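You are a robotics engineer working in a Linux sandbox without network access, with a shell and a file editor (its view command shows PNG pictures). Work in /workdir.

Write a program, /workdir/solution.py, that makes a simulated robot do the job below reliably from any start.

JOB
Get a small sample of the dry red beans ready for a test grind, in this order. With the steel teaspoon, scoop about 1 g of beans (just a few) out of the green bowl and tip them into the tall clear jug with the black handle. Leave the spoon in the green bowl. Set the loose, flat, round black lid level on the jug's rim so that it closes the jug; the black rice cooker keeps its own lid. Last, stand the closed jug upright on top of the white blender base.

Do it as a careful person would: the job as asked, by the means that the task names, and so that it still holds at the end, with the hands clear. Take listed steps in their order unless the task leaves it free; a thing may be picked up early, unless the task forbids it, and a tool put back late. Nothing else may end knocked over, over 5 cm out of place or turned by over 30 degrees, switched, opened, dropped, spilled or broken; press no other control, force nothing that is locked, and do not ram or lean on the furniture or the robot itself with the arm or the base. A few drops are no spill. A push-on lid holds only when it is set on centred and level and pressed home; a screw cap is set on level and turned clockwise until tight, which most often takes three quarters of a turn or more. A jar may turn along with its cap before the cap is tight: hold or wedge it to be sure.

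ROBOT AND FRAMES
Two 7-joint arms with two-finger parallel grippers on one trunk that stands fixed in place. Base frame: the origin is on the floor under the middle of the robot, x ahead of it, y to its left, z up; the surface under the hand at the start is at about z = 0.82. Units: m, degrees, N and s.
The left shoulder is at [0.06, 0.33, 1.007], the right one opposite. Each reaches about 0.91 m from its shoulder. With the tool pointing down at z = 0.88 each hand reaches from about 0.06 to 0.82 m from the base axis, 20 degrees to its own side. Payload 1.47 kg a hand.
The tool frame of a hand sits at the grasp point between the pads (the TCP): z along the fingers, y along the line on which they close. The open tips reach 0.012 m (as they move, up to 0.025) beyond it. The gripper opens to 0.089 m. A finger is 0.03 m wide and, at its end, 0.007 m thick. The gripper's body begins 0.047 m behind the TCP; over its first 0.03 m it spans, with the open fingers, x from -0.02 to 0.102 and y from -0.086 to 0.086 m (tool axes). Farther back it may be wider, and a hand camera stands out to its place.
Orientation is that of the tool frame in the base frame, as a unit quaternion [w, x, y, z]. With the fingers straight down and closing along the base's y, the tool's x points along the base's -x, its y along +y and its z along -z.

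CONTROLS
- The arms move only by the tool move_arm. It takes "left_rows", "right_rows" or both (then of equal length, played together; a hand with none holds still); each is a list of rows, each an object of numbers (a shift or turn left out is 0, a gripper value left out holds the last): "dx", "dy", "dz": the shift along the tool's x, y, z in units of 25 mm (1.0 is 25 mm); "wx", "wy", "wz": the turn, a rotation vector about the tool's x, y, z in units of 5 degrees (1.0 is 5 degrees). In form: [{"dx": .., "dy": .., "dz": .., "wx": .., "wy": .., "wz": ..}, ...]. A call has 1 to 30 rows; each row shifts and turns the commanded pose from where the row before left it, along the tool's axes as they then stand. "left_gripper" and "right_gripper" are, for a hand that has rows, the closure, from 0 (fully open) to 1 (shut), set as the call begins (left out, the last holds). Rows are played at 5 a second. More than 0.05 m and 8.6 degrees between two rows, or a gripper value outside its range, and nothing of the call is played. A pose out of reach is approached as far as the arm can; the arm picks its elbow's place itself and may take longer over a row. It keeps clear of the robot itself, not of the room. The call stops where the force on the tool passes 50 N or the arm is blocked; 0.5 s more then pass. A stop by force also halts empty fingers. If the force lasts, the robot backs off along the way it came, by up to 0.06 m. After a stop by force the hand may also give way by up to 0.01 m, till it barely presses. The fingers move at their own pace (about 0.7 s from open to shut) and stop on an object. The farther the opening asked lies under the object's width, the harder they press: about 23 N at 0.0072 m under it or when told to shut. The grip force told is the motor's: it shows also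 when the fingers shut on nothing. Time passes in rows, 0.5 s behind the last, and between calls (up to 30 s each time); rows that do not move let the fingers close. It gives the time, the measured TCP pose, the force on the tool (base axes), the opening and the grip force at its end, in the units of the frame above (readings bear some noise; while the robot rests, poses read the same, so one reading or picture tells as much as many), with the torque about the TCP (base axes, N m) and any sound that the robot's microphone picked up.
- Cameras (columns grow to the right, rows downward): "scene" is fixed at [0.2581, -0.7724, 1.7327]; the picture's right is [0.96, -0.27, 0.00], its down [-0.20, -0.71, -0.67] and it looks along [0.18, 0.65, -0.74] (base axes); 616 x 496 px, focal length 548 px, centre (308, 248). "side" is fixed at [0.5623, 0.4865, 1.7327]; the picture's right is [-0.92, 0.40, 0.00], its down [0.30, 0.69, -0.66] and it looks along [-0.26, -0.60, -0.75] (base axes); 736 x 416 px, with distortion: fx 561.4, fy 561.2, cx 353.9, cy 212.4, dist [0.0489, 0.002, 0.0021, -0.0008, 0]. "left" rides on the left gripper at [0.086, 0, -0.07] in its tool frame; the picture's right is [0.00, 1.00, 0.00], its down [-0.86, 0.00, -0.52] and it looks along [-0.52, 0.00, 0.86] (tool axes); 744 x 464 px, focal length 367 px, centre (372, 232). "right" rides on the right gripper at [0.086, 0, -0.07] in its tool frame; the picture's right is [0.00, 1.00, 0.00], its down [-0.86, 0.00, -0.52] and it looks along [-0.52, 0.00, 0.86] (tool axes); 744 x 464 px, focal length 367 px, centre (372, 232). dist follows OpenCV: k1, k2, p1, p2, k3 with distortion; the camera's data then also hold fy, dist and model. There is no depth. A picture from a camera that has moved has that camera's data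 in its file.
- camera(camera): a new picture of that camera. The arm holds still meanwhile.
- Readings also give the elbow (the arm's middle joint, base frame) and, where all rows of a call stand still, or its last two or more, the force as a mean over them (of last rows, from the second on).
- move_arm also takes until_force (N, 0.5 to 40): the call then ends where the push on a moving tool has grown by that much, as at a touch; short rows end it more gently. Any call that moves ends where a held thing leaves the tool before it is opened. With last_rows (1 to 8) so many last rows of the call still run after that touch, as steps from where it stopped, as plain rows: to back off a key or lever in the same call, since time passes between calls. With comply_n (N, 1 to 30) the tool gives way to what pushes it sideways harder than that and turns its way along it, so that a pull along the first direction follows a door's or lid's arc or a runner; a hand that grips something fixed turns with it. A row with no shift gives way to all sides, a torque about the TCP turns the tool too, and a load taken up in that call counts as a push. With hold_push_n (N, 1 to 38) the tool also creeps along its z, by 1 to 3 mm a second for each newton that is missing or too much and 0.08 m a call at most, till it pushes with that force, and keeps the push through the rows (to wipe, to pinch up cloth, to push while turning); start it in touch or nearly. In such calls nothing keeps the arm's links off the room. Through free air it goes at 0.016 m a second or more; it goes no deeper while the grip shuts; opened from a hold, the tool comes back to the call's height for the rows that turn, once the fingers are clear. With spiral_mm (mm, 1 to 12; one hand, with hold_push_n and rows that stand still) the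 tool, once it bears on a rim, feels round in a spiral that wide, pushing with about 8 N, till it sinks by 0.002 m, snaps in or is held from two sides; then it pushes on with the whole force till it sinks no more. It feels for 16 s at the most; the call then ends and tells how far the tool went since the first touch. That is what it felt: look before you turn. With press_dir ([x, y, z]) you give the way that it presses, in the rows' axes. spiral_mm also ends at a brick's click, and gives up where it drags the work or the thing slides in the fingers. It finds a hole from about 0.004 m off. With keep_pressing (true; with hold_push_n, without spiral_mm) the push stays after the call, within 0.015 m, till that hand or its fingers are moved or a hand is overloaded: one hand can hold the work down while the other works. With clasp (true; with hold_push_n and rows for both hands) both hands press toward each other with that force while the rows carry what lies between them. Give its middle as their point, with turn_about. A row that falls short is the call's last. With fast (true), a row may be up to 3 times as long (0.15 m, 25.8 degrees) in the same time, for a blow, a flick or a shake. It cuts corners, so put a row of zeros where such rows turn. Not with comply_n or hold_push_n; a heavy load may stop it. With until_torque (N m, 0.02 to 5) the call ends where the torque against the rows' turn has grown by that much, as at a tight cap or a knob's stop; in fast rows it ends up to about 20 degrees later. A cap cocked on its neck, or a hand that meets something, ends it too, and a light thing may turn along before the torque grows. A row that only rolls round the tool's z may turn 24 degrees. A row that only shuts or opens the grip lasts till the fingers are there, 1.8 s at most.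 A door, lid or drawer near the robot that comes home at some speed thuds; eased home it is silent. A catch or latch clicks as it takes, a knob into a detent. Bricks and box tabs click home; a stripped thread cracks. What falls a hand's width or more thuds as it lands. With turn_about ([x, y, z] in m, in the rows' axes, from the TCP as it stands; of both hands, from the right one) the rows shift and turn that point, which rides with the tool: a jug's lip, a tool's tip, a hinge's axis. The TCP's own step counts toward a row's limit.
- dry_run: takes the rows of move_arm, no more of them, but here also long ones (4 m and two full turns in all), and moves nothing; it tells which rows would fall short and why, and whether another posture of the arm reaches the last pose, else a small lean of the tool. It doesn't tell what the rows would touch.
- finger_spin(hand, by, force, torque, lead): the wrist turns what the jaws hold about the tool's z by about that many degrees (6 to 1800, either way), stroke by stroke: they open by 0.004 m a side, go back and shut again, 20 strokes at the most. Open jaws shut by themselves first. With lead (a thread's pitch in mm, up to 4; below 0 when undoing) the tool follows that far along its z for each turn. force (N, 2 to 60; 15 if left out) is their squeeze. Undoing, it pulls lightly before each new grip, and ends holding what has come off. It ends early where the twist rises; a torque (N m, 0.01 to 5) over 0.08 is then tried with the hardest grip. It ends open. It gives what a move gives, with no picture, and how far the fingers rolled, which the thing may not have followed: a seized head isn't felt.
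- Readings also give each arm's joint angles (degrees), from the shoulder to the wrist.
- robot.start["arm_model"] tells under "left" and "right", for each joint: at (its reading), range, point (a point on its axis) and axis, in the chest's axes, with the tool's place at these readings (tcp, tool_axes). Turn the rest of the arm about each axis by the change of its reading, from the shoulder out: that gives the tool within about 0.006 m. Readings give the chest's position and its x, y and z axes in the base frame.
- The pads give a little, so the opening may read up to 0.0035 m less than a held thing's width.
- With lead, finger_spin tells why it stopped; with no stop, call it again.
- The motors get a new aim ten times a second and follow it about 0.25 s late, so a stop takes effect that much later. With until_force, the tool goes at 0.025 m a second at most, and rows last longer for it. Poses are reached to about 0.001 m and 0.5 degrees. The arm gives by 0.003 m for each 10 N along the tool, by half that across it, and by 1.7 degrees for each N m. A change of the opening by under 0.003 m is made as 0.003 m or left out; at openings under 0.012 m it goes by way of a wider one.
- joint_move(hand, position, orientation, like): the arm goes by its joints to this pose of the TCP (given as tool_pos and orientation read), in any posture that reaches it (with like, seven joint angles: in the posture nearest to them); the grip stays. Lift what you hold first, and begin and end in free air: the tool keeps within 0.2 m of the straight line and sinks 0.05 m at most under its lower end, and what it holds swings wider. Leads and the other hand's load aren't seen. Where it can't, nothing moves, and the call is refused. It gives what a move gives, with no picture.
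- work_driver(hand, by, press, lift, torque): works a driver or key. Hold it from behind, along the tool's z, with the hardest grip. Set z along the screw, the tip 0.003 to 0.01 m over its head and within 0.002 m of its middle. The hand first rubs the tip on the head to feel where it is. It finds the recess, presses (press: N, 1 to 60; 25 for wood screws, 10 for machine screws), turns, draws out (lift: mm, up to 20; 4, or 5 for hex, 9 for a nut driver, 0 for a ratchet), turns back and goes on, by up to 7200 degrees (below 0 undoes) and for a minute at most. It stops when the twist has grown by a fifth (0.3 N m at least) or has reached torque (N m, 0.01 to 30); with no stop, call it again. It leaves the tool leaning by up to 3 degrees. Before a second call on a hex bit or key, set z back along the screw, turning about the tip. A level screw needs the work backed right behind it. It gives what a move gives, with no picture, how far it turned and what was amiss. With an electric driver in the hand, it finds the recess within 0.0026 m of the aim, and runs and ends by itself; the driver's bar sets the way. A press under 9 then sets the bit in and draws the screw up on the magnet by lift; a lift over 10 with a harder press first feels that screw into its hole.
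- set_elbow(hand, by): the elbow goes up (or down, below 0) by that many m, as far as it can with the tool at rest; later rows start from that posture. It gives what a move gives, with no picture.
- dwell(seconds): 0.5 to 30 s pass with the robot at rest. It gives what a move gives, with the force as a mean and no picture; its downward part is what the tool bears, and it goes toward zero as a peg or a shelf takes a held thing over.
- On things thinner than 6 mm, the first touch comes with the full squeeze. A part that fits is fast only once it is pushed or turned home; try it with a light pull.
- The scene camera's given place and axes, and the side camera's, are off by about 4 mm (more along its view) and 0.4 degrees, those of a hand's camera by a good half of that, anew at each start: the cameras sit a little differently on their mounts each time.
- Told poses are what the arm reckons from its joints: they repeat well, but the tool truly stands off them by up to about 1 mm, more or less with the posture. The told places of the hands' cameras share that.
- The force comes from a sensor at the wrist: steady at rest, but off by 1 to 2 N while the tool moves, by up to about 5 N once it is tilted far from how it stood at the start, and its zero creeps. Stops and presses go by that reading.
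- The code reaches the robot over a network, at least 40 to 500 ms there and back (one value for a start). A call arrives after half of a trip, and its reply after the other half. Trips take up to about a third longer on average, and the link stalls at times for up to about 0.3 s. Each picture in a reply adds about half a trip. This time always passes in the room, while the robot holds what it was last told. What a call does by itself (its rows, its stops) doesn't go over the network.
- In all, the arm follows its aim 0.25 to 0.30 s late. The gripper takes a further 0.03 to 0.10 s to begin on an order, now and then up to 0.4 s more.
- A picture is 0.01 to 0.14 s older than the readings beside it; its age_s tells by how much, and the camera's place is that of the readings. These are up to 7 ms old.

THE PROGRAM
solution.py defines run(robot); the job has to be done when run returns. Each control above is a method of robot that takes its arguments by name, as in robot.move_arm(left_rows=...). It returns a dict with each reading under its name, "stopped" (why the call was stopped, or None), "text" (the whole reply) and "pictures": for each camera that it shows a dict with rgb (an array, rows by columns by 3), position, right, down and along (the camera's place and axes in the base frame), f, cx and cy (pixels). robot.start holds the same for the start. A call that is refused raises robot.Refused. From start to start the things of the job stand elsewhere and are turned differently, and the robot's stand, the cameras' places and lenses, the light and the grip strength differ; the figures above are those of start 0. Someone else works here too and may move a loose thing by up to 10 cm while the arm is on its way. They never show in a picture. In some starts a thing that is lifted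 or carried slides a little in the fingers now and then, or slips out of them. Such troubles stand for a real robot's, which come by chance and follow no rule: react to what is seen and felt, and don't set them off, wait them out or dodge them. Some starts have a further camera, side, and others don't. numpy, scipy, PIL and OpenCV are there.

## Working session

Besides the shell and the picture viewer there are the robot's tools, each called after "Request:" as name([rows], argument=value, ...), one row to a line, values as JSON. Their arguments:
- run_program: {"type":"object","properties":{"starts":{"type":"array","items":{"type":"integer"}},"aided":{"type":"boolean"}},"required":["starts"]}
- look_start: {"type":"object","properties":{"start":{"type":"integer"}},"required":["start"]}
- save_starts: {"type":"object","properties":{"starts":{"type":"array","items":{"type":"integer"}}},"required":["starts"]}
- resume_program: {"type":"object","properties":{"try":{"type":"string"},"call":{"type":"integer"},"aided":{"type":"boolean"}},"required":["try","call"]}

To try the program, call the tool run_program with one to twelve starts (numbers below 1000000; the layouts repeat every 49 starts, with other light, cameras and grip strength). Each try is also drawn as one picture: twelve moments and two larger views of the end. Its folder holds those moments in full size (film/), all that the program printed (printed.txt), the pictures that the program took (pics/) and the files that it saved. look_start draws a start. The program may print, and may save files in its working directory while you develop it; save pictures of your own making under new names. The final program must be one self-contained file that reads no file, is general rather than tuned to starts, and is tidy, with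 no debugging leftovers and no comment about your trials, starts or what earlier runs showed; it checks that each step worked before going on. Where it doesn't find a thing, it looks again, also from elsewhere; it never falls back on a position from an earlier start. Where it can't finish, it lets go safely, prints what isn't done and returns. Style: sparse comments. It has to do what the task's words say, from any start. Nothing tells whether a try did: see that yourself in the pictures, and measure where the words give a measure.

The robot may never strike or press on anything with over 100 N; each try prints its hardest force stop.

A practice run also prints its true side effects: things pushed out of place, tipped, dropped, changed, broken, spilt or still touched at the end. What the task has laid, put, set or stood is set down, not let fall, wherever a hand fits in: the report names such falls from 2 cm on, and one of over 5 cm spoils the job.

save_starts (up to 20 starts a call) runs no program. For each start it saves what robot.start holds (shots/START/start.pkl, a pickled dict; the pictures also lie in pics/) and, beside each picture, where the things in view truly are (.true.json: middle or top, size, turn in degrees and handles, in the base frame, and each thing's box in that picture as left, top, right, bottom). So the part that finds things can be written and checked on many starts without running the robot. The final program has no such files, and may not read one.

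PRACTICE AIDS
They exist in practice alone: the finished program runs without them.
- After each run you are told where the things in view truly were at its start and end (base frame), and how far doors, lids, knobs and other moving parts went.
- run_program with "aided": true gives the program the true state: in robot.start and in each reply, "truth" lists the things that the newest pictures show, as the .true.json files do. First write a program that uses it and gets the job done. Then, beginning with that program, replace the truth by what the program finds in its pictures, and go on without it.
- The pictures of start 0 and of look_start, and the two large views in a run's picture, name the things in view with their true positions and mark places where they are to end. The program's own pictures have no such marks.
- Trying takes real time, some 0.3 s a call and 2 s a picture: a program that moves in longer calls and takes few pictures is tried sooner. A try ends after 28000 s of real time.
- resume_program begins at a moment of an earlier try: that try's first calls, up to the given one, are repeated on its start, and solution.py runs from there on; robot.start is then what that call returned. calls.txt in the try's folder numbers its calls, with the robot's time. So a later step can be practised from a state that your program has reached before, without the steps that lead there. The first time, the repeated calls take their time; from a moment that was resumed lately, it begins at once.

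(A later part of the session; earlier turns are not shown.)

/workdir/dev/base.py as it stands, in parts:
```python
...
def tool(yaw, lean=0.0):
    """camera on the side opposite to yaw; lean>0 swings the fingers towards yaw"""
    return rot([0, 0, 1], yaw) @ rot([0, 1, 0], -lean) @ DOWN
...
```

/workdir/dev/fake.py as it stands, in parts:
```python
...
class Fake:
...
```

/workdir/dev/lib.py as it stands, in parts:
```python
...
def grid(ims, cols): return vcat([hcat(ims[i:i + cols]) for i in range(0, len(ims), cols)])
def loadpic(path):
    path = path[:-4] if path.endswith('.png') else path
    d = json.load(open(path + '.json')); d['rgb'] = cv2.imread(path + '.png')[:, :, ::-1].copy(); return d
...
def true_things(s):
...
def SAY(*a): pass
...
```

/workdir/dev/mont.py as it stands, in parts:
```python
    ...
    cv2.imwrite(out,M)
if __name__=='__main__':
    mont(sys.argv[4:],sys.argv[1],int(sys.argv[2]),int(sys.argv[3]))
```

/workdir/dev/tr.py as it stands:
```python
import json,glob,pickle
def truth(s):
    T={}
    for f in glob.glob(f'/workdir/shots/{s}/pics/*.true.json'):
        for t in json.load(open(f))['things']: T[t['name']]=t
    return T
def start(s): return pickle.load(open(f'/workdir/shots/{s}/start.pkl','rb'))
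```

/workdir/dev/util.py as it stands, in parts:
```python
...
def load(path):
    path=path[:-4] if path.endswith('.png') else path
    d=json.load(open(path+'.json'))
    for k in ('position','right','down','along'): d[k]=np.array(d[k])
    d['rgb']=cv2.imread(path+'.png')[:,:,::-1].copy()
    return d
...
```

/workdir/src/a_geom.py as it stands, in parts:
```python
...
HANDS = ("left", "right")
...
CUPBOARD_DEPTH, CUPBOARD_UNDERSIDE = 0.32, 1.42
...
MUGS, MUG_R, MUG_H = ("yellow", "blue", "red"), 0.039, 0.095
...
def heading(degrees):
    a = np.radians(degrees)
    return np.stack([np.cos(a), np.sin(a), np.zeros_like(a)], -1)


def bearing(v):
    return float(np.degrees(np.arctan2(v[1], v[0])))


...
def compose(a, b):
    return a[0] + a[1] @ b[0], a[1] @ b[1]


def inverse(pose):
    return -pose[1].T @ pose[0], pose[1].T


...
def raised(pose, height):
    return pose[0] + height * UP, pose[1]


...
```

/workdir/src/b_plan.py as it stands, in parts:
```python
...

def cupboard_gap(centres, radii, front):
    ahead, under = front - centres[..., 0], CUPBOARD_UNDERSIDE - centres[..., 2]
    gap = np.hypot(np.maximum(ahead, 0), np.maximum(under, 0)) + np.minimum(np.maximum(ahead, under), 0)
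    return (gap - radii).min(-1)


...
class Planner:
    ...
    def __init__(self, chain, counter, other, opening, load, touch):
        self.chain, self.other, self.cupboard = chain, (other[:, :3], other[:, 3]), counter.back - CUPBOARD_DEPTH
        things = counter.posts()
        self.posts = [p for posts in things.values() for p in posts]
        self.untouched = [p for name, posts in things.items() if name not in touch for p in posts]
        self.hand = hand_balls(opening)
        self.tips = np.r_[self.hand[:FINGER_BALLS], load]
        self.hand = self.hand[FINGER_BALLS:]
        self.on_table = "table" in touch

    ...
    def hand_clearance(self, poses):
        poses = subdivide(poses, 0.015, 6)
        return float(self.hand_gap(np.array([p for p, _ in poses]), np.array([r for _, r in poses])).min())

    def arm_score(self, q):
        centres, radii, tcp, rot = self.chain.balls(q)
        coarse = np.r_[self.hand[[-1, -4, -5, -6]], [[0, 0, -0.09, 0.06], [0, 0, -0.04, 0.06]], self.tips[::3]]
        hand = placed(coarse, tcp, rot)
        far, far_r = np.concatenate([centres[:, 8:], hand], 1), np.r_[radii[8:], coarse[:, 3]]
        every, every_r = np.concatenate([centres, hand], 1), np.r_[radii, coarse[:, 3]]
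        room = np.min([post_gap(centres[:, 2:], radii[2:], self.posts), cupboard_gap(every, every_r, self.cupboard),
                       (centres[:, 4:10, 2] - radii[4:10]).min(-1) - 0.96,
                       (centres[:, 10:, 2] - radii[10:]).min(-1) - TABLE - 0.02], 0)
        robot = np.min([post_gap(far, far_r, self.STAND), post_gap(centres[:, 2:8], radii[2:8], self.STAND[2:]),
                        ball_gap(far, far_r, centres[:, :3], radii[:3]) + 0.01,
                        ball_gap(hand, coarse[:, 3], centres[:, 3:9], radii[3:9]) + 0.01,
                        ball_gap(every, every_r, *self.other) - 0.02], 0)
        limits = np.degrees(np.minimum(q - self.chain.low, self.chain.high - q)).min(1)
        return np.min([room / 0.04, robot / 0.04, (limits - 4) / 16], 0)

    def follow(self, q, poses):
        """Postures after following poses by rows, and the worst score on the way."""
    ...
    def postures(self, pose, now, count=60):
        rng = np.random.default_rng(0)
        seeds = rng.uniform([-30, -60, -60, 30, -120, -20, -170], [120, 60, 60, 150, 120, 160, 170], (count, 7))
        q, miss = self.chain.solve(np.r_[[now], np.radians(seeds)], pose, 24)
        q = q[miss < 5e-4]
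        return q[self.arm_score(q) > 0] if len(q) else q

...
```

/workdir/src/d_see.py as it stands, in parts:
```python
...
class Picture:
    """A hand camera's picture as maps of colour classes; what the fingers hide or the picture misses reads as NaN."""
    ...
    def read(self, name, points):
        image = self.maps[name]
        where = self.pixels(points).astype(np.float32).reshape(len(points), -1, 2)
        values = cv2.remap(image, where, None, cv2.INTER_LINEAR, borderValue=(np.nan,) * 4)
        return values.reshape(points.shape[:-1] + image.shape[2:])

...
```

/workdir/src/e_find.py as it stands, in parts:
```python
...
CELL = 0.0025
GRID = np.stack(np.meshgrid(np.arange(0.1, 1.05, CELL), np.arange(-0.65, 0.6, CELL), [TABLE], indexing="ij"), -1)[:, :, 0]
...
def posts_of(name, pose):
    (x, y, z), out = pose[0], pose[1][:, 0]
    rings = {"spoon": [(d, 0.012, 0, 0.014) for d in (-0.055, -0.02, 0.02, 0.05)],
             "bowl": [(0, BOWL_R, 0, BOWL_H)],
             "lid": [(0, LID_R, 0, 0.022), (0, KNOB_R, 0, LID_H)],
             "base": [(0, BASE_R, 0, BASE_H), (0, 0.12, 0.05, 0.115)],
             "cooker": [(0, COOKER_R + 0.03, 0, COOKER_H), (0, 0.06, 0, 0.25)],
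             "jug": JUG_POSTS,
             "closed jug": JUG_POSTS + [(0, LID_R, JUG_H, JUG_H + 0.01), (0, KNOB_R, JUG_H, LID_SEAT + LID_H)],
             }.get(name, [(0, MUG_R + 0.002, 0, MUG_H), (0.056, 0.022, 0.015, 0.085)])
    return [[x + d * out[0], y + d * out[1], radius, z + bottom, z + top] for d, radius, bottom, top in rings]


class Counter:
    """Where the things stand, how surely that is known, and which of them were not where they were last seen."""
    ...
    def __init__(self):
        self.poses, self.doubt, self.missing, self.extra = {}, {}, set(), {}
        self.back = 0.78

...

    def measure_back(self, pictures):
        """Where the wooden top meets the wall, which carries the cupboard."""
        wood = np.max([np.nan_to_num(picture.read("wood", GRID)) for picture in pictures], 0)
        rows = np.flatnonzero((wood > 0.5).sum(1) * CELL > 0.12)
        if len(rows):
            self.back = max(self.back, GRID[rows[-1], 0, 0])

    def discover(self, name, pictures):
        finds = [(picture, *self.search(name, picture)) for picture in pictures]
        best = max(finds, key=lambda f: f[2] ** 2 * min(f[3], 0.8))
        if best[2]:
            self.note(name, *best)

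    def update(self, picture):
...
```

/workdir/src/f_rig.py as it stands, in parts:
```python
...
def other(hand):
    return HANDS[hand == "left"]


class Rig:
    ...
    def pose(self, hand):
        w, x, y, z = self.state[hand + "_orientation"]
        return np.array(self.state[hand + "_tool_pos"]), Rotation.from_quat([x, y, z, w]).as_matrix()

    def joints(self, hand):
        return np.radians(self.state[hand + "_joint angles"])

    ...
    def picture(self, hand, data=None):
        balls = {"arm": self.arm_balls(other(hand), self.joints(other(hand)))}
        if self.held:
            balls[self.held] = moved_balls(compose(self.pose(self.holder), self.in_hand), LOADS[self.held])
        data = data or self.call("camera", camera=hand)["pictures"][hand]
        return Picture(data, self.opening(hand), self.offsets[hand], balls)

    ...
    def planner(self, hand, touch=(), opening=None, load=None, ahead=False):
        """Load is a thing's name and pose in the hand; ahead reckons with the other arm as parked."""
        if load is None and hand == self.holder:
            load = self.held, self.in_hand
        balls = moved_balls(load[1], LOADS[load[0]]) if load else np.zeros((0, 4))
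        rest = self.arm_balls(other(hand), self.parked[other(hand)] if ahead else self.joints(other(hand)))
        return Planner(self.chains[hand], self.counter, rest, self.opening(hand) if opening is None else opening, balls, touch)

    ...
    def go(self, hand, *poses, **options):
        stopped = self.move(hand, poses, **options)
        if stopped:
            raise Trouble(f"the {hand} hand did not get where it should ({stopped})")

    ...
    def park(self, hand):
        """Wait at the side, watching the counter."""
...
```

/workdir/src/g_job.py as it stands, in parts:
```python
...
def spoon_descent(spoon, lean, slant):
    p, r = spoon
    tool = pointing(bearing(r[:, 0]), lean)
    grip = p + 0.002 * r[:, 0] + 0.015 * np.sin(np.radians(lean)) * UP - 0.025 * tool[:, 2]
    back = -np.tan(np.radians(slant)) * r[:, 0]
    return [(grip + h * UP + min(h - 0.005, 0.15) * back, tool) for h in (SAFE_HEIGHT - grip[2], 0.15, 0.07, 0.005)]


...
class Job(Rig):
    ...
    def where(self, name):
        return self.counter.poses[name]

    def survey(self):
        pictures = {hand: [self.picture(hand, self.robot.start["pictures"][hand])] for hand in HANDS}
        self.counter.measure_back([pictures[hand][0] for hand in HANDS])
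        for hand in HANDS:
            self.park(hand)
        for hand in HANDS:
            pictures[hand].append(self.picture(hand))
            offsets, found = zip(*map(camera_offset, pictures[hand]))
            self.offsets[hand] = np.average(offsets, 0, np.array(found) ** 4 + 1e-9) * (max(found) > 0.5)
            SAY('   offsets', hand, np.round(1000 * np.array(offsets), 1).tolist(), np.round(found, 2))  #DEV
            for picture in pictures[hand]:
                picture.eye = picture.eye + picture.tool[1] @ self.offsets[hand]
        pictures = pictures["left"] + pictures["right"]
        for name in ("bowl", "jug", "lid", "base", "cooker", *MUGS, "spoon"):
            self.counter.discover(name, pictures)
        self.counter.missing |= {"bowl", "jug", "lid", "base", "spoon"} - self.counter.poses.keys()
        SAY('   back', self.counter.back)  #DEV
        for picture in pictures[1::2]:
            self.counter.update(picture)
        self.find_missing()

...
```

```bash
cd /workdir && python3 - <<'E'
s=open('src/e_find.py').read()
a=s.index('    def measure_back'); b=s.index('    def discover')
s=s[:a]+'''    def measure_wall(self, pictures):
        """The line along which the wooden top meets the wall that carries the cupboard."""
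        wood = np.max([np.nan_to_num(picture.read("wood", GRID)) for picture in pictures], 0)
        wood = cv2.morphologyEx(wood, cv2.MORPH_OPEN, np.ones((5, 5))) > 0.5
        columns = np.flatnonzero(wood.any(0))
        ends = GRID[len(GRID) - 1 - wood[::-1, columns].argmax(0), columns]
        normals = heading(np.arange(-20.0, 20.0, 0.5))
        out = normals @ ends.T
        gaps = out[:, :, None] - out[:, None, ::4]
        votes = (np.abs(gaps) < 0.004).sum(1) - 3 * (gaps > 0.012).sum(1)
        if votes.size and votes.max() > 40:
            k, j = np.unravel_index(votes.argmax(), votes.shape)
            self.wall = normals[k], out[k, 4 * j]

'''+s[b:]
s=s.replace("self.back = 0.78","self.wall = heading(0.0), 0.78")
open('src/e_find.py','w').write(s)
s=open('src/b_plan.py').read()
s=s.replace('''def cupboard_gap(centres, radii, front):
    ahead, under = front - centres[..., 0]''','''def cupboard_gap(centres, radii, wall):
    ahead, under = wall[1] - CUPBOARD_DEPTH - centres @ wall[0]''')
s=s.replace("self.chain, self.other, self.cupboard = chain, (other[:, :3], other[:, 3]), counter.back - CUPBOARD_DEPTH","self.chain, self.other, self.wall = chain, (other[:, :3], other[:, 3]), counter.wall")
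s=s.replace("cupboard_gap(every, every_r, self.cupboard)","cupboard_gap(every, every_r, self.wall),\n                       (self.wall[1] - 0.02 - every @ self.wall[0] - every_r).min(-1)")
open('src/b_plan.py','w').write(s)
s=open('src/g_job.py').read()
s=s.replace("measure_back","measure_wall").replace("SAY('   back', self.counter.back)","SAY('   wall', self.counter.wall)")
open('src/g_job.py','w').write(s)
E
cat > tmp/t8.py <<'E'
exec(open('/workdir/dev/lib.py').read())
out=[]; W={}
for s in range(0,49):
    pics=[Picture(loadpic(f'shots/{s}/pics/000_{h}'),0.0888) for h in HANDS]
    c=Counter(); c.measure_wall(pics); T,m=true_things(s)
    c.poses.update(T)
    for n in ('cooker',)+MUGS:
        if n not in c.poses: c.discover(n,pics)
    W[s]=c.wall,c.poses
    out.append((s,round(bearing(c.wall[0])),round(float(c.wall[1]),2),round(float(c.wall[1]-c.poses['yellow'][0]@c.wall[0]),3) if 'yellow' in c.poses else None))
print(*out); pickle.dump(W,open('tmp/world.pkl','wb'))
E
python3 tmp/t8.py
```

```text
(0, 0, 0.85, 0.516) (1, 0, 0.89, 0.452) (2, 0, 0.85, 0.561) (3, 0, 0.84, 0.511) (4, 0, 0.84, 0.547) (5, 0, 0.85, 0.512) (6, 0, 0.85, 0.513) (7, -1, 0.85, 0.524) (8, 1, 0.84, 0.512) (9, 0, 0.85, 0.476) (10, 0, 0.89, 0.51) (11, 0, 0.89, 0.512) (12, 0, 0.89, 0.515) (13, 1, 0.85, 0.514) (14, 0, 0.85, 0.453) (15, 0, 0.84, 0.512) (16, 0, 0.9, 0.514) (17, 0, 0.9, 0.452) (18, 0, 0.89, 0.518) (19, 0, 0.89, 0.546) (20, 0, 0.99, 0.509) (21, -3, 0.87, 0.509) (22, 0, 0.84, 0.511) (23, 0, 0.85, 0.481) (24, 0, 0.89, 0.514) (25, 0, 0.85, 0.511) (26, 0, 0.84, 0.516) (27, 1, 0.85, 0.475) (28, 0, 0.9, 0.514) (29, 1, 0.89, 0.44) (30, 0, 0.84, 0.511) (31, 0, 0.91, 0.48) (32, 0, 0.85, 0.515) (33, 0, 0.84, 0.511) (34, 0, 0.84, 0.515) (35, 0, 0.84, 0.516) (36, 0, 0.89, 0.515) (37, 0, 0.85, 0.52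) (38, 0, 0.84, 0.511) (39, 0, 0.84, 0.503) (40, 0, 0.85, 0.518) (41, 0, 0.85, 0.518) (42, 0, 0.9, 0.521) (43, 0, 0.85, 0.454) (44, 1, 0.84, 0.502) (45, 0, 0.84, 0.513) (46, -1, 0.85, 0.518) (47, 0, 0.85, None) (48, 0, 0.85, 0.513)
```

```bash
cd /workdir && python3 - <<'E'
s=open('src/e_find.py').read()
a=s.index('    def measure_wall'); b=s.index('    def discover')
s=s[:a]+'''    def measure_wall(self, pictures):
        """How far ahead the wooden top meets the wall that carries the cupboard."""
        wood = np.max([np.nan_to_num(picture.read("wood", GRID)) for picture in pictures], 0).sum(1) * CELL
        rows = np.flatnonzero(wood > 0.2)
        if len(rows):
            self.wall = max(self.wall, GRID[rows[-1], 0, 0])

'''+s[b:]
s=s.replace("self.wall = heading(0.0), 0.78","self.wall = 0.78")
open('src/e_find.py','w').write(s)
s=open('src/b_plan.py').read()
s=s.replace("wall[1] - CUPBOARD_DEPTH - centres @ wall[0]","wall - CUPBOARD_DEPTH - centres[..., 0]")
s=s.replace("(self.wall[1] - 0.02 - every @ self.wall[0] - every_r).min(-1)","(self.wall - 0.02 - every[..., 0] - every_r).min(-1)")
open('src/b_plan.py','w').write(s)
E
sed -i 's/out.append.*/out.append((s,round(float(c.wall),3)))/' tmp/t8.py; python3 tmp/t8.py; cat > tmp/t9.py <<'E'
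exec(open('/workdir/dev/lib.py').read())
W=pickle.load(open('tmp/world.pkl','rb')); ims=[]
for s in (0,2,1,20,9,14):
    d=loadpic(f'shots/{s}/pics/000_scene'); im=d['rgb'][:,:,::-1].copy(); A=np.array([d['right'],d['down'],d['along']])
    def px(p): c=A@(np.array(p)-d['position']); return tuple((np.array([d['cx'],d['cy']])+d['f']*c[:2]/c[2]).astype(int).tolist())
    w=W[s][0]
    cv2.line(im,px((w-0.30,-0.4,1.42)),px((w-0.30,0.5,1.42)),(0,0,255),1); cv2.line(im,px((w,-0.4,0.82)),px((w,0.5,0.82)),(0,255,255),1)
    ims.append(cv2.resize(im,None,fx=0.8,fy=0.8))
cv2.imwrite('tmp/o.png',grid(ims,3))
E
python3 tmp/t9.py
```

```text
(0, 0.85) (1, 0.898) (2, 0.845) (3, 0.843) (4, 0.843) (5, 0.848) (6, 0.848) (7, 0.848) (8, 0.85) (9, 0.85) (10, 0.888) (11, 0.893) (12, 0.895) (13, 0.855) (14, 0.85) (15, 0.848) (16, 0.898) (17, 0.898) (18, 0.893) (19, 0.895) (20, 0.99) (21, 0.853) (22, 0.845) (23, 0.85) (24, 0.895) (25, 0.845) (26, 0.843) (27, 0.85) (28, 0.898) (29, 0.9) (30, 0.843) (31, 0.908) (32, 0.848) (33, 0.84) (34, 0.84) (35, 0.845) (36, 0.895) (37, 0.848) (38, 0.843) (39, 0.835) (40, 0.85) (41, 0.848) (42, 0.903) (43, 0.853) (44, 0.848) (45, 0.843) (46, 0.843) (47, 0.85) (48, 0.848)
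```

View /workdir/tmp/o.png

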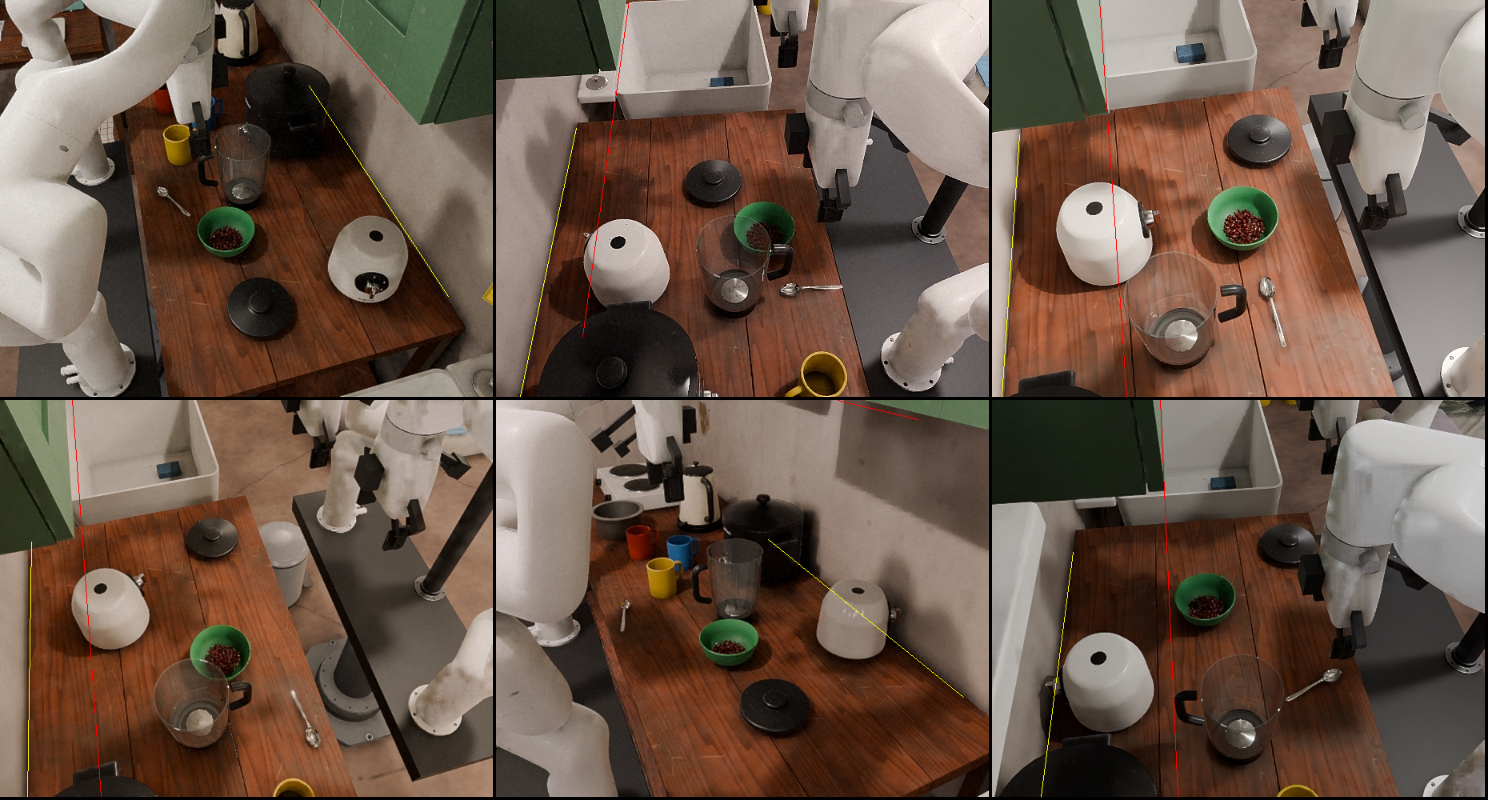

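```bash
cd /workdir && cat > dev/offline.py <<'E'
exec(open('/workdir/dev/lib.py').read())
exec(open('/workdir/dev/fake.py').read())
W=pickle.load(open('tmp/world.pkl','rb'))
class Stub:
    def __init__(s,tool): s.tool=tool; s.eye=tool[0]
def camera_offset(p): return np.zeros(3),0
Counter.refit=lambda self,name,pose,*a:(pose,1,1)
Counter.update=lambda self,p:None
said=[]
def SAY(*a):
    if a[0]=='   best': said.append(f'{a[1].split()[0][:4]}{str(a[2]).replace(" ","").replace("left","L").replace("right","R").replace(chr(39),"")}{a[3]}')
class J(Job):
    def picture(s,hand,data=None): return Stub(s.pose(hand))
    def survey(s):
        s.counter.wall=W[s.n][0]; s.counter.poses=dict(W[s.n][1]); s.counter.doubt={k:0.001 for k in s.counter.poses}
        if s.jitter is not None: s.jitter(s)
        for h in HANDS: s.park(h)
    def see_spoon(s,p): pass
    see_lid=see_jug=see_spoon
    def touch(s,hand,shift,force,step=0):
        s.go(hand,(s.pose(hand)[0]+0.42*shift,s.pose(hand)[1])); return True
    def feel(s,hand): return np.zeros(3),np.zeros(3)
def one(n,jitter=None):
    f=Fake(n); f.st['stopped']=None; j=J(f); j.n=n; j.jitter=jitter; j.strokes=4; said.clear(); t0=time.time(); res='ok'
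    for step in (j.survey,j.fetch_beans,j.leave_spoon,j.close_jug,j.mount_jug):
        try: step()
        except Trouble as t:
            res=f'FAIL {step.__name__}: {t}'; break
    print(n,res,f'cpu{time.time()-t0:.0f}',*said,flush=True)
if __name__=='__main__':
    for n in map(int,sys.argv[1:]): one(n)
E
export OMP_NUM_THREADS=1 OPENBLAS_NUM_THREADS=1; (timeout 550 python3 dev/offline.py 0 1 2 3 > tmp/a.txt 2>&1 &  timeout 550 python3 dev/offline.py 4 5 6 7 > tmp/b.txt 2>&1; wait); cat tmp/a.txt tmp/b.txt
```

```text
0 ok cpu4 scoo(-30,-30)0.65 reac(R,8,0)0.42 scoo(-30,-30)0.42 scoo(-60,-60)0.42 lay(-60,)0.7 put(R,180,0,0)0.7 put(L,1,20,43,0)0.65
1 ok cpu8 scoo(0,50)0.6 reac(L,48,45)0.46 scoo(0,50)0.5 scoo(60,60)0.48 lay(60,)0.7 put(L,180,-15,0)0.45 put(R,-1,20,43,0)0.65
2 ok cpu3 scoo(0,0)0.7 reac(L,48,45)0.03 scoo(60,60)0.6 scoo(90,90)0.65 lay(90,)0.7 put(R,180,-15,0)0.6 put(L,-1,20,43,0)0.65
3 ok cpu5 scoo(120,120)0.4 reac(L,8,0)0.42 scoo(-60,-60)0.37 scoo(-60,-60)0.17 lay(-90,)0.65 put(L,180,0,0)0.55 put(L,1,20,43,0)0.65
4 ok cpu2 scoo(0,0)0.7 reac(L,25,12)0.61 scoo(0,0)0.7 scoo(-30,-30)0.65 lay(-30,)0.7 put(R,180,0,0)0.7 put(R,-1,20,43,0)0.65
5 ok cpu3 scoo(0,50)0.6 reac(L,25,0)0.66 scoo(0,50)0.6 scoo(30,30)0.43 lay(0,)0.65 put(R,180,0,0)0.7 put(L,1,20,43,0)0.65
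6 ok cpu4 scoo(-30,-30)0.65 reac(R,30,30)0.09 scoo(-30,-30)0.65 scoo(0,-50)0.52 lay(-60,)0.68 put(R,180,0,0)0.7 put(L,1,20,43,0)0.65
7 FAIL fetch_beans: the left hand did not get where it should (out of reach) cpu2 scoo(-90,-90)0.55 reac(L,18,0)0.49 scoo(-30,-80)0.55
```

```bash
cd /workdir && cat > tmp/t10.py <<'E'
exec(open('/workdir/dev/offline.py').read().replace("__name__=='__main__'","False"))
ways = [(25, 12), (25, 0), (30, 30), (18, 0), (38, 38), (18, -20), (48, 45), (8, 0)]
for n in map(int,sys.argv[1:]):
    f=Fake(n); f.st['stopped']=None; j=J(f); j.n=n; j.jitter=None; j.survey()
    sp=j.where('spoon'); row=[]
    for w in ways:
        c=j.planner('left',('table','spoon'),0.02).hand_clearance(spoon_descent(sp,*w)); sc=[]
        for h in HANDS:
            pl=j.planner(h,('table','spoon'),0.02); ps=spoon_descent(sp,*w); q=pl.postures(ps[0],j.joints(h))
            sc.append(max(pl.follow(q,ps)[1].max(),-.9) if len(q) else -.9)
        row.append(f'{min(c*1000,30):3.0f}|{sc[0]*10:2.0f},{sc[1]*10:2.0f}')
    print(f'{n:2d} {sp[0][0]:.2f} {sp[0][1]:5.2f} {bearing(sp[1][:,0]):4.0f}',*row,flush=True)
E
export OMP_NUM_THREADS=1 OPENBLAS_NUM_THREADS=1; (python3 tmp/t10.py $(seq 0 24) > tmp/a.txt 2>&1 &  python3 tmp/t10.py $(seq 25 48) > tmp/b.txt 2>&1; wait); cat tmp/a.txt tmp/b.txt
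```

```text
 0 0.28  0.06  121  -8| 5, 5  -5| 5, 5 -16| 5, 6  -4| 5, 5 -16|-9, 9  -4| 5, 5 -15|-9,10  11| 9, 9
 1 0.41  0.16  -88  -2|10,-9  -2|10,-9   2|10,-9  -4|10,-9   9|10,-9  -4|10,10  20|10,-9  -0| 9, 9
 2 0.26  0.18    0 -10| 2,-9 -10| 2, 1   3|-2,-9 -26| 2, 9  23| 0,-9 -31| 0,10  30| 3,-9 -28| 5,10
 3 0.25  0.16 -178 -24|-1,-1 -23|-1,-1 -43|-4,-9  -1| 4, 4 -54|-9,-9  -1| 4, 4 -75|-9,-9  24|10,10
 4 0.23  0.18 -102  23| 6,-9  23| 4,-9  12| 3,-9  30| 2, 2  -4|-1,-9  30| 2, 3 -23| 0,-9  30| 4, 7
 5 0.22  0.13  -72  26| 7,-9  26| 8, 0  27|-9,-9  25| 8, 4  30|-9,-9  25| 5,10  30|-9,-9  26| 5,10
 6 0.30  0.01    0 -10|10,10 -10|10,10   3| 4, 4 -26|10,10  23|-9,-9 -31|10,10  30|-9,-9 -28|10,10
 7 0.38  0.25  179   4| 5,-9   8| 5,-9 -19| 0,-9  12| 6,-9 -38|-6,-9  12| 6,-9 -63|-9,-9   5| 9,-9
 8 0.24  0.15   84  30|10,10  30|10,10  30|10,10  30|10,10  30| 8,10  21|10,10  30| 3, 8  19|10,10
 9 0.24  0.21   72  30| 9,10  30| 9,10  30|10,10  30| 8,10  30| 6,10  30| 8,10  30| 4, 4  30| 6,10
10 0.31  0.12  160  -4|-1,-1   1|-1,-1 -38|-5,-5  10| 6, 6 -58|-9,-9  10| 6, 6 -79|-9,-9  13|10,10
11 0.28  0.10   90  30|10,10  30|10,10  30|10,10  30|10,10  30|10,10  30|10,10  30| 9,10  30|10,10
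12 0.30  0.25  162  22| 8,-9  23| 8, 8   8| 5,-9  30|10,10 -20|-1,-9  30|10,10 -47|-9,-9  30|10,10
13 0.26  0.32 -134  13|10,-9  13|10,-9   5|10,-9  26| 9,-9  -8|10,-9  26| 9,-9 -18| 9,-9  30| 6,-9
14 0.30  0.07 -159  -7|-1,-1  -3|-1,-1 -41|-6,-9  19| 5, 5 -58|-9,-9  19| 5, 5 -82|-9,-9  30|10,10
15 0.24  0.28   83  -5| 6,10  -5| 6, 8  -1| 7,10 -10| 5, 8   6| 9,10 -12| 5, 5  14|10,10 -16| 3, 7
16 0.33  0.21   41  30|10,10  30|10,10  30|10,10  30|10,10  30|10,10  30|10,10  30| 0, 0  22|10,10
17 0.38  0.18 -109  19|10,-9  19|10,-9  20|10,-9  19|10,-9  20|10,-9  20|10,-9  -6| 9,-9  23|10,-9
18 0.28  0.22 -125  30|10,-9  30|10,-9  30|10,-9  30|10,-9  22|10,-9  30|10,10  -3| 9,-9  30| 8, 9
19 0.36  0.30 -176  -0| 6,-9  -0| 6,-9  -0| 5,-9  -6| 8,-9 -26|-2,-9  -9| 8,-9 -51|-9,-9 -13|10,-9
20 0.39  0.29   95  30|10,10  30|10,10  30|10,10  30|10,10  30|10,10  30|10,-9  30|10,10  30|10,-9
21 0.23  0.19  134  30|10,10  30|10,10  30|10,10  30|10,10  20| 9, 9  30|10, 3  10| 6, 8  30| 9, 4
22 0.24  0.21  -66  30|-9,-9  30|-1,-9  30|-9,-9  30| 3,-9  30|-3,-9  30| 2, 4  30|-9,-9  30| 1, 9
23 0.28  0.16   91  30|10,10  30|10,10  30|10,10  30|10,10  24|10,10  30|10,10   3|10,10  30|10,10
24 0.28  0.16   74  30|10,10  30|10,10  30|10,10  30|10,10  30|10,10  30|10,10  30| 5, 6  30|10,10
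25 0.30 -0.01    0 -10|10,10 -10|10,10   3| 4, 4 -26|10,10  23|-9,-9 -31|10,10  30|-9,-9 -28|10,10
26 0.41  0.14    2   7|10,10   8|10,10  -1|10,10  13|10,10  -7| 8, 3  -4|10,10  -9| 4,-9  14|10,10
27 0.28  0.21  -74  30|-1,-9  30|-1,-9  30| 6,-9  30| 2,-9  30| 5,-9  30| 2,10  30|-0,-9  30| 6,10
28 0.27  0.08   65  30|10,10  30|10,10  30|10,10  30|10,10  30| 3, 7  30|10,10  30|-9, 5  30|10,10
29 0.30  0.21 -140  23|10,-9  23|10,-9  13|10,-9  30|10,-9  -4|10,-9  30|10,10 -23| 9,-9  30|10,10
30 0.27  0.10   51  30|10,10  30|10,10  30| 7,10  30|10,10  30|-9,10  30|10,10  30|-9, 4  18|10,10
31 0.34  0.13 -118  -8| 0,-9  -7| 0,-9 -22|-2,-9   5| 4, 3 -29|-2,-9   5| 4, 4 -29|-0,-9  26|10, 5
32 0.28  0.27  108  -5|10,10   3|10,10  -5|10,10   4| 8, 8  -5|10,10   4| 8, 7  -6|10,10  11| 7, 9
33 0.30  0.00    0 -10|10,10 -10|10,10   3| 4, 4 -26|10,10  23|-9,-9 -31|10,10  30|-9,-9 -28|10,10
34 0.28  0.13   -7  29| 4, 4  29| 6,10  30| 2,-9  23| 7,10  30| 0,-9  19| 7,10  30|-0,-9  14|10,10
35 0.23  0.17   90  30|10,10  30|10,10  30|10,10  30|10,10  30|10,10  30|10,10  30| 5,10  30| 9,10
36 0.35 -0.04    0 -10|10,10 -10|10,10   3|10,10 -26|10,10  23| 0, 3 -31|10,10  30|-9,-9 -28|10,10
37 0.30 -0.04    0 -10|10,10 -10|10,10   3| 2, 6 -26|10,10  23|-9,-9 -31|10,10  30|-9,-9 -28|10,10
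38 0.24  0.04  110  30|10,10  30|10,10  30| 7,10  30|10,10  30| 6,10  30|10,10  14|-9,10  30|10,10
39 0.30 -0.04    0 -10|10,10 -10|10,10   3| 2, 6 -26|10,10  23|-9,-9 -31|10,10  30|-9,-9 -28|10,10
40 0.23  0.09   98  30|10,10  30|10,10  30|10,10  30|10,10  30| 7,10  30|10,10  30| 6,10  30|10,10
41 0.43  0.21  179 -20|-3,-9 -18|-3,-9 -41|-7,-9  -7| 3,-9 -61|-9,-9  -5| 3,-9 -79|-9,-9  -3| 5,-9
42 0.30  0.07 -174 -29|-2,-2 -29|-2,-2 -47|-4,-4  -8| 3, 3 -51|-9,-9  -8| 3, 3 -75|-9,-9  18|10,10
43 0.30  0.20   22  30| 5,10  30| 5,10  30| 4, 2  30| 6,10  30| 3,-9  30| 6,10  30|-9,-9  30| 9,10
44 0.25  0.13  171   9| 5, 5  10| 5, 5 -14| 2, 2  25|10,10 -38|-6,-6  25|10,10 -64|-9,-9  30|10,10
45 0.27  0.08   65  30|10,10  30|10,10  30|10,10  30|10,10  30| 4, 8  19|10,10  30|-9, 5  27|10,10
46 0.30 -0.10    0 -10|10,10 -10|10,10   3|-9, 8 -26|10,10  23|-9, 6 -31|10,10  30|-9, 4 -28|10,10
47 0.30 -0.01    0 -10|10,10 -10|10,10   3| 4, 4 -26|10,10  23|-9,-9 -31|10,10  30|-9,-9 -28|10,10
48 0.34  0.12    9   4|10,10   4|10,10   7|10,10  -0|10,10  13| 7, 1  -2|10,10  20|-9,-9  -4|10,10
```

```bash
cd /workdir && sed -i 's/min(h - 0.005, 0.15) \* back/min(h - 0.005, 0.065) * back/' src/g_job.py && sed -i 's/\[(0, MUG_R + 0.002, 0, MUG_H), (0.056, 0.022, 0.015, 0.085)\]/[(0, MUG_R + 0.002, 0, MUG_H), (0.05, 0.011, 0.015, 0.085), (0.068, 0.011, 0.025, 0.08)]/' src/e_find.py && cat > tmp/t10.py <<'E'
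exec(open('/workdir/dev/offline.py').read().replace("__name__=='__main__'","False"))
ways = [(25, 15), (25, 0), (30, 30), (35, 35), (42, 35), (18, 0), (12, 0), (12, -20), (5,0)]
print(ways)
for n in map(int,sys.argv[1:]):
    f=Fake(n); f.st['stopped']=None; j=J(f); j.n=n; j.jitter=None; j.survey()
    sp=j.where('spoon'); row=[]
    for w in ways:
        ps=spoon_descent(sp,*w); cs={}
        for name,posts in j.counter.posts().items():
            if name=='spoon': continue
            pl=j.planner('left',('table','spoon'),0.02,('spoon',compose(inverse(ps[-1]),raised(sp,0.005)))); pl.posts=pl.untouched=posts; cs[name]=pl.hand_clearance(ps)
        name=min(cs,key=cs.get); c=cs[name]; sc=[]
        for h in HANDS:
            pl=j.planner(h,('table','spoon'),0.02); q=pl.postures(ps[0],j.joints(h))
            sc.append(max(pl.follow(q,ps)[1].max(),-.9) if len(q) else -.9)
        row.append(f'{name[0]}{min(c*1000,30):3.0f}|{sc[0]*10:2.0f},{sc[1]*10:2.0f}')
    print(f'{n:2d} {sp[0][0]:.2f} {sp[0][1]:5.2f} {bearing(sp[1][:,0]):4.0f}',*row,flush=True)
E
export OMP_NUM_THREADS=1 OPENBLAS_NUM_THREADS=1; (python3 tmp/t10.py 0 1 2 3 6 7 10 14 15 19 > tmp/a.txt 2>&1 &  python3 tmp/t10.py 22 26 27 31 32 37 41 42 46 48 > tmp/b.txt 2>&1; wait); cat tmp/a.txt; tail -n +2 tmp/b.txt
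```

```text
[(25, 15), (25, 0), (30, 30), (35, 35), (42, 35), (18, 0), (12, 0), (12, -20), (5, 0)]
 0 0.28  0.06  121 j -9| 5, 5 j -5| 5, 5 j-16| 6, 6 j-16| 6, 9 j-16| 7,10 j -4| 5, 5 j  3| 7, 7 j  3| 7, 7 j 17|10,10
 1 0.41  0.16  -88 j -2|10,-9 j -2|10,-9 j  2|10,-9 j  6|10,-9 j 13|10,-9 j -4|10,-9 j -3| 9,-9 j -2| 9, 9 j  2| 9, 9
 2 0.26  0.18    0 j-10| 2,-9 j-15| 2, 1 j  3|-1,-9 j 15|-0,-9 j 28| 3,-9 j-26| 2, 9 j-27| 4,10 j-32| 4,10 j-26| 6,10
 3 0.25  0.16 -178 j-24|-1,-1 j-23|-1,-1 j-43|-4,-4 j-53|-7,-7 j-54|-9,-9 j -1| 4, 4 j 16| 9, 9 j 16| 9, 9 j 30|10,10
 6 0.30  0.01    0 j-10|10,10 j-15|10,10 j  3|10,10 j 15| 9, 9 j 28| 2, 2 j-26|10,10 j-27|10,10 j-32|10,10 j-26|10,10
 7 0.38  0.25  179 j  6| 5,-9 j  8| 5,-9 c -9| 0,-9 c-27|-4,-9 c-46|-9,-9 j 12| 6,-9 y 10| 8,-9 y 10| 8,-9 y  2|10,-9
10 0.31  0.12  160 j -5|-1,-1 j  1|-1,-1 j-30|-5,-5 j-48|-9,-9 j-64|-9,-9 b 10| 6, 6 b 12|10,10 b 12|10,10 b 13|10,10
14 0.30  0.07 -159 j -9|-1,-1 j -3|-1,-1 j-33|-6,-6 j-51|-9,-9 j-66|-9,-9 j 19| 5, 5 j 30|10,10 j 30|10,10 b 30|10,10
15 0.24  0.28   83 y -5| 6,10 y -5| 6, 8 y -1| 7,10 y  4| 8,10 y  9|10,10 y-10| 5, 8 y-14| 4, 7 y-14| 4, 6 y-17| 3, 7
19 0.36  0.30 -176 y -0| 6,-9 y -0| 6,-9 y  4| 5,-9 c -4| 2,-9 c-25|-5,-9 y -6| 8,-9 y-10|10,-9 y-12|10,-9 y-14|10,-9
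22 0.24  0.21  -66 b 30|-9,-9 b 30|-1,-9 y 30|-9,-9 y 30|-9,-9 y 30|-9,-9 b 30| 3,-9 b 30|-2, 6 b 30|-2, 7 b 30| 2,10
26 0.41  0.14    2 y  6|10,10 y  8|10,10 y -1|10,10 y -5| 9,10 y -8| 9,10 y 13|10,10 y 18|10,10 j  2|10,10 j 12| 9, 9
27 0.28  0.21  -74 b 30|-1,-9 b 30|-1,-9 b 30| 6,-9 b 30| 7,-9 b 30| 7,-9 b 30| 2,-9 b 30| 4,-9 b 30| 4,10 b 30| 7,10
31 0.34  0.13 -118 j -9| 0,-9 j -7| 0,-9 j-16|-2,-9 j-20|-2,-9 j-21|-1,-9 j  5| 4, 3 j 17| 7, 4 j 17| 7, 5 j 30|10, 3
32 0.28  0.27  108 j -5|10,10 j  3|10,10 j -5|10,10 j -5|10,10 j -4|10,10 j  4| 8, 8 j  8| 8, 8 j  8| 8, 8 j 15| 7,10
37 0.30 -0.04    0 j-10|10,10 j-15|10,10 j  3|10,10 j 15| 7,10 j 28| 3, 5 j-26|10,10 j-27|10,10 j-32|10,10 j-26|10,10
41 0.43  0.21  179 c-21|-3,-9 c-18|-3,-9 c-40|-7,-9 c-54|-9,-9 c-67|-9,-9 j -7| 3,-9 j -5| 5,-9 j -3| 5,-9 j -1| 6,-9
42 0.30  0.07 -174 j-30|-2,-2 j-29|-2,-2 j-47|-4,-4 j-51|-7,-7 j-55|-9,-9 j -8| 3, 3 j 10| 8, 8 j 10| 8, 8 j 24|10,10
46 0.30 -0.10    0 j-10|10,10 j-15|10,10 j  3|10, 8 j 15| 5, 7 j 28|-7, 6 j-26|10,10 j-27|10,10 j-32|10,10 j-26|10,10
48 0.34  0.12    9 y  4|10,10 y  4|10,10 y  7|10,10 y 11|10,10 y 16| 9,10 y -0|10,10 y -3|10,10 y -4|10,10 y -5|10,10
```

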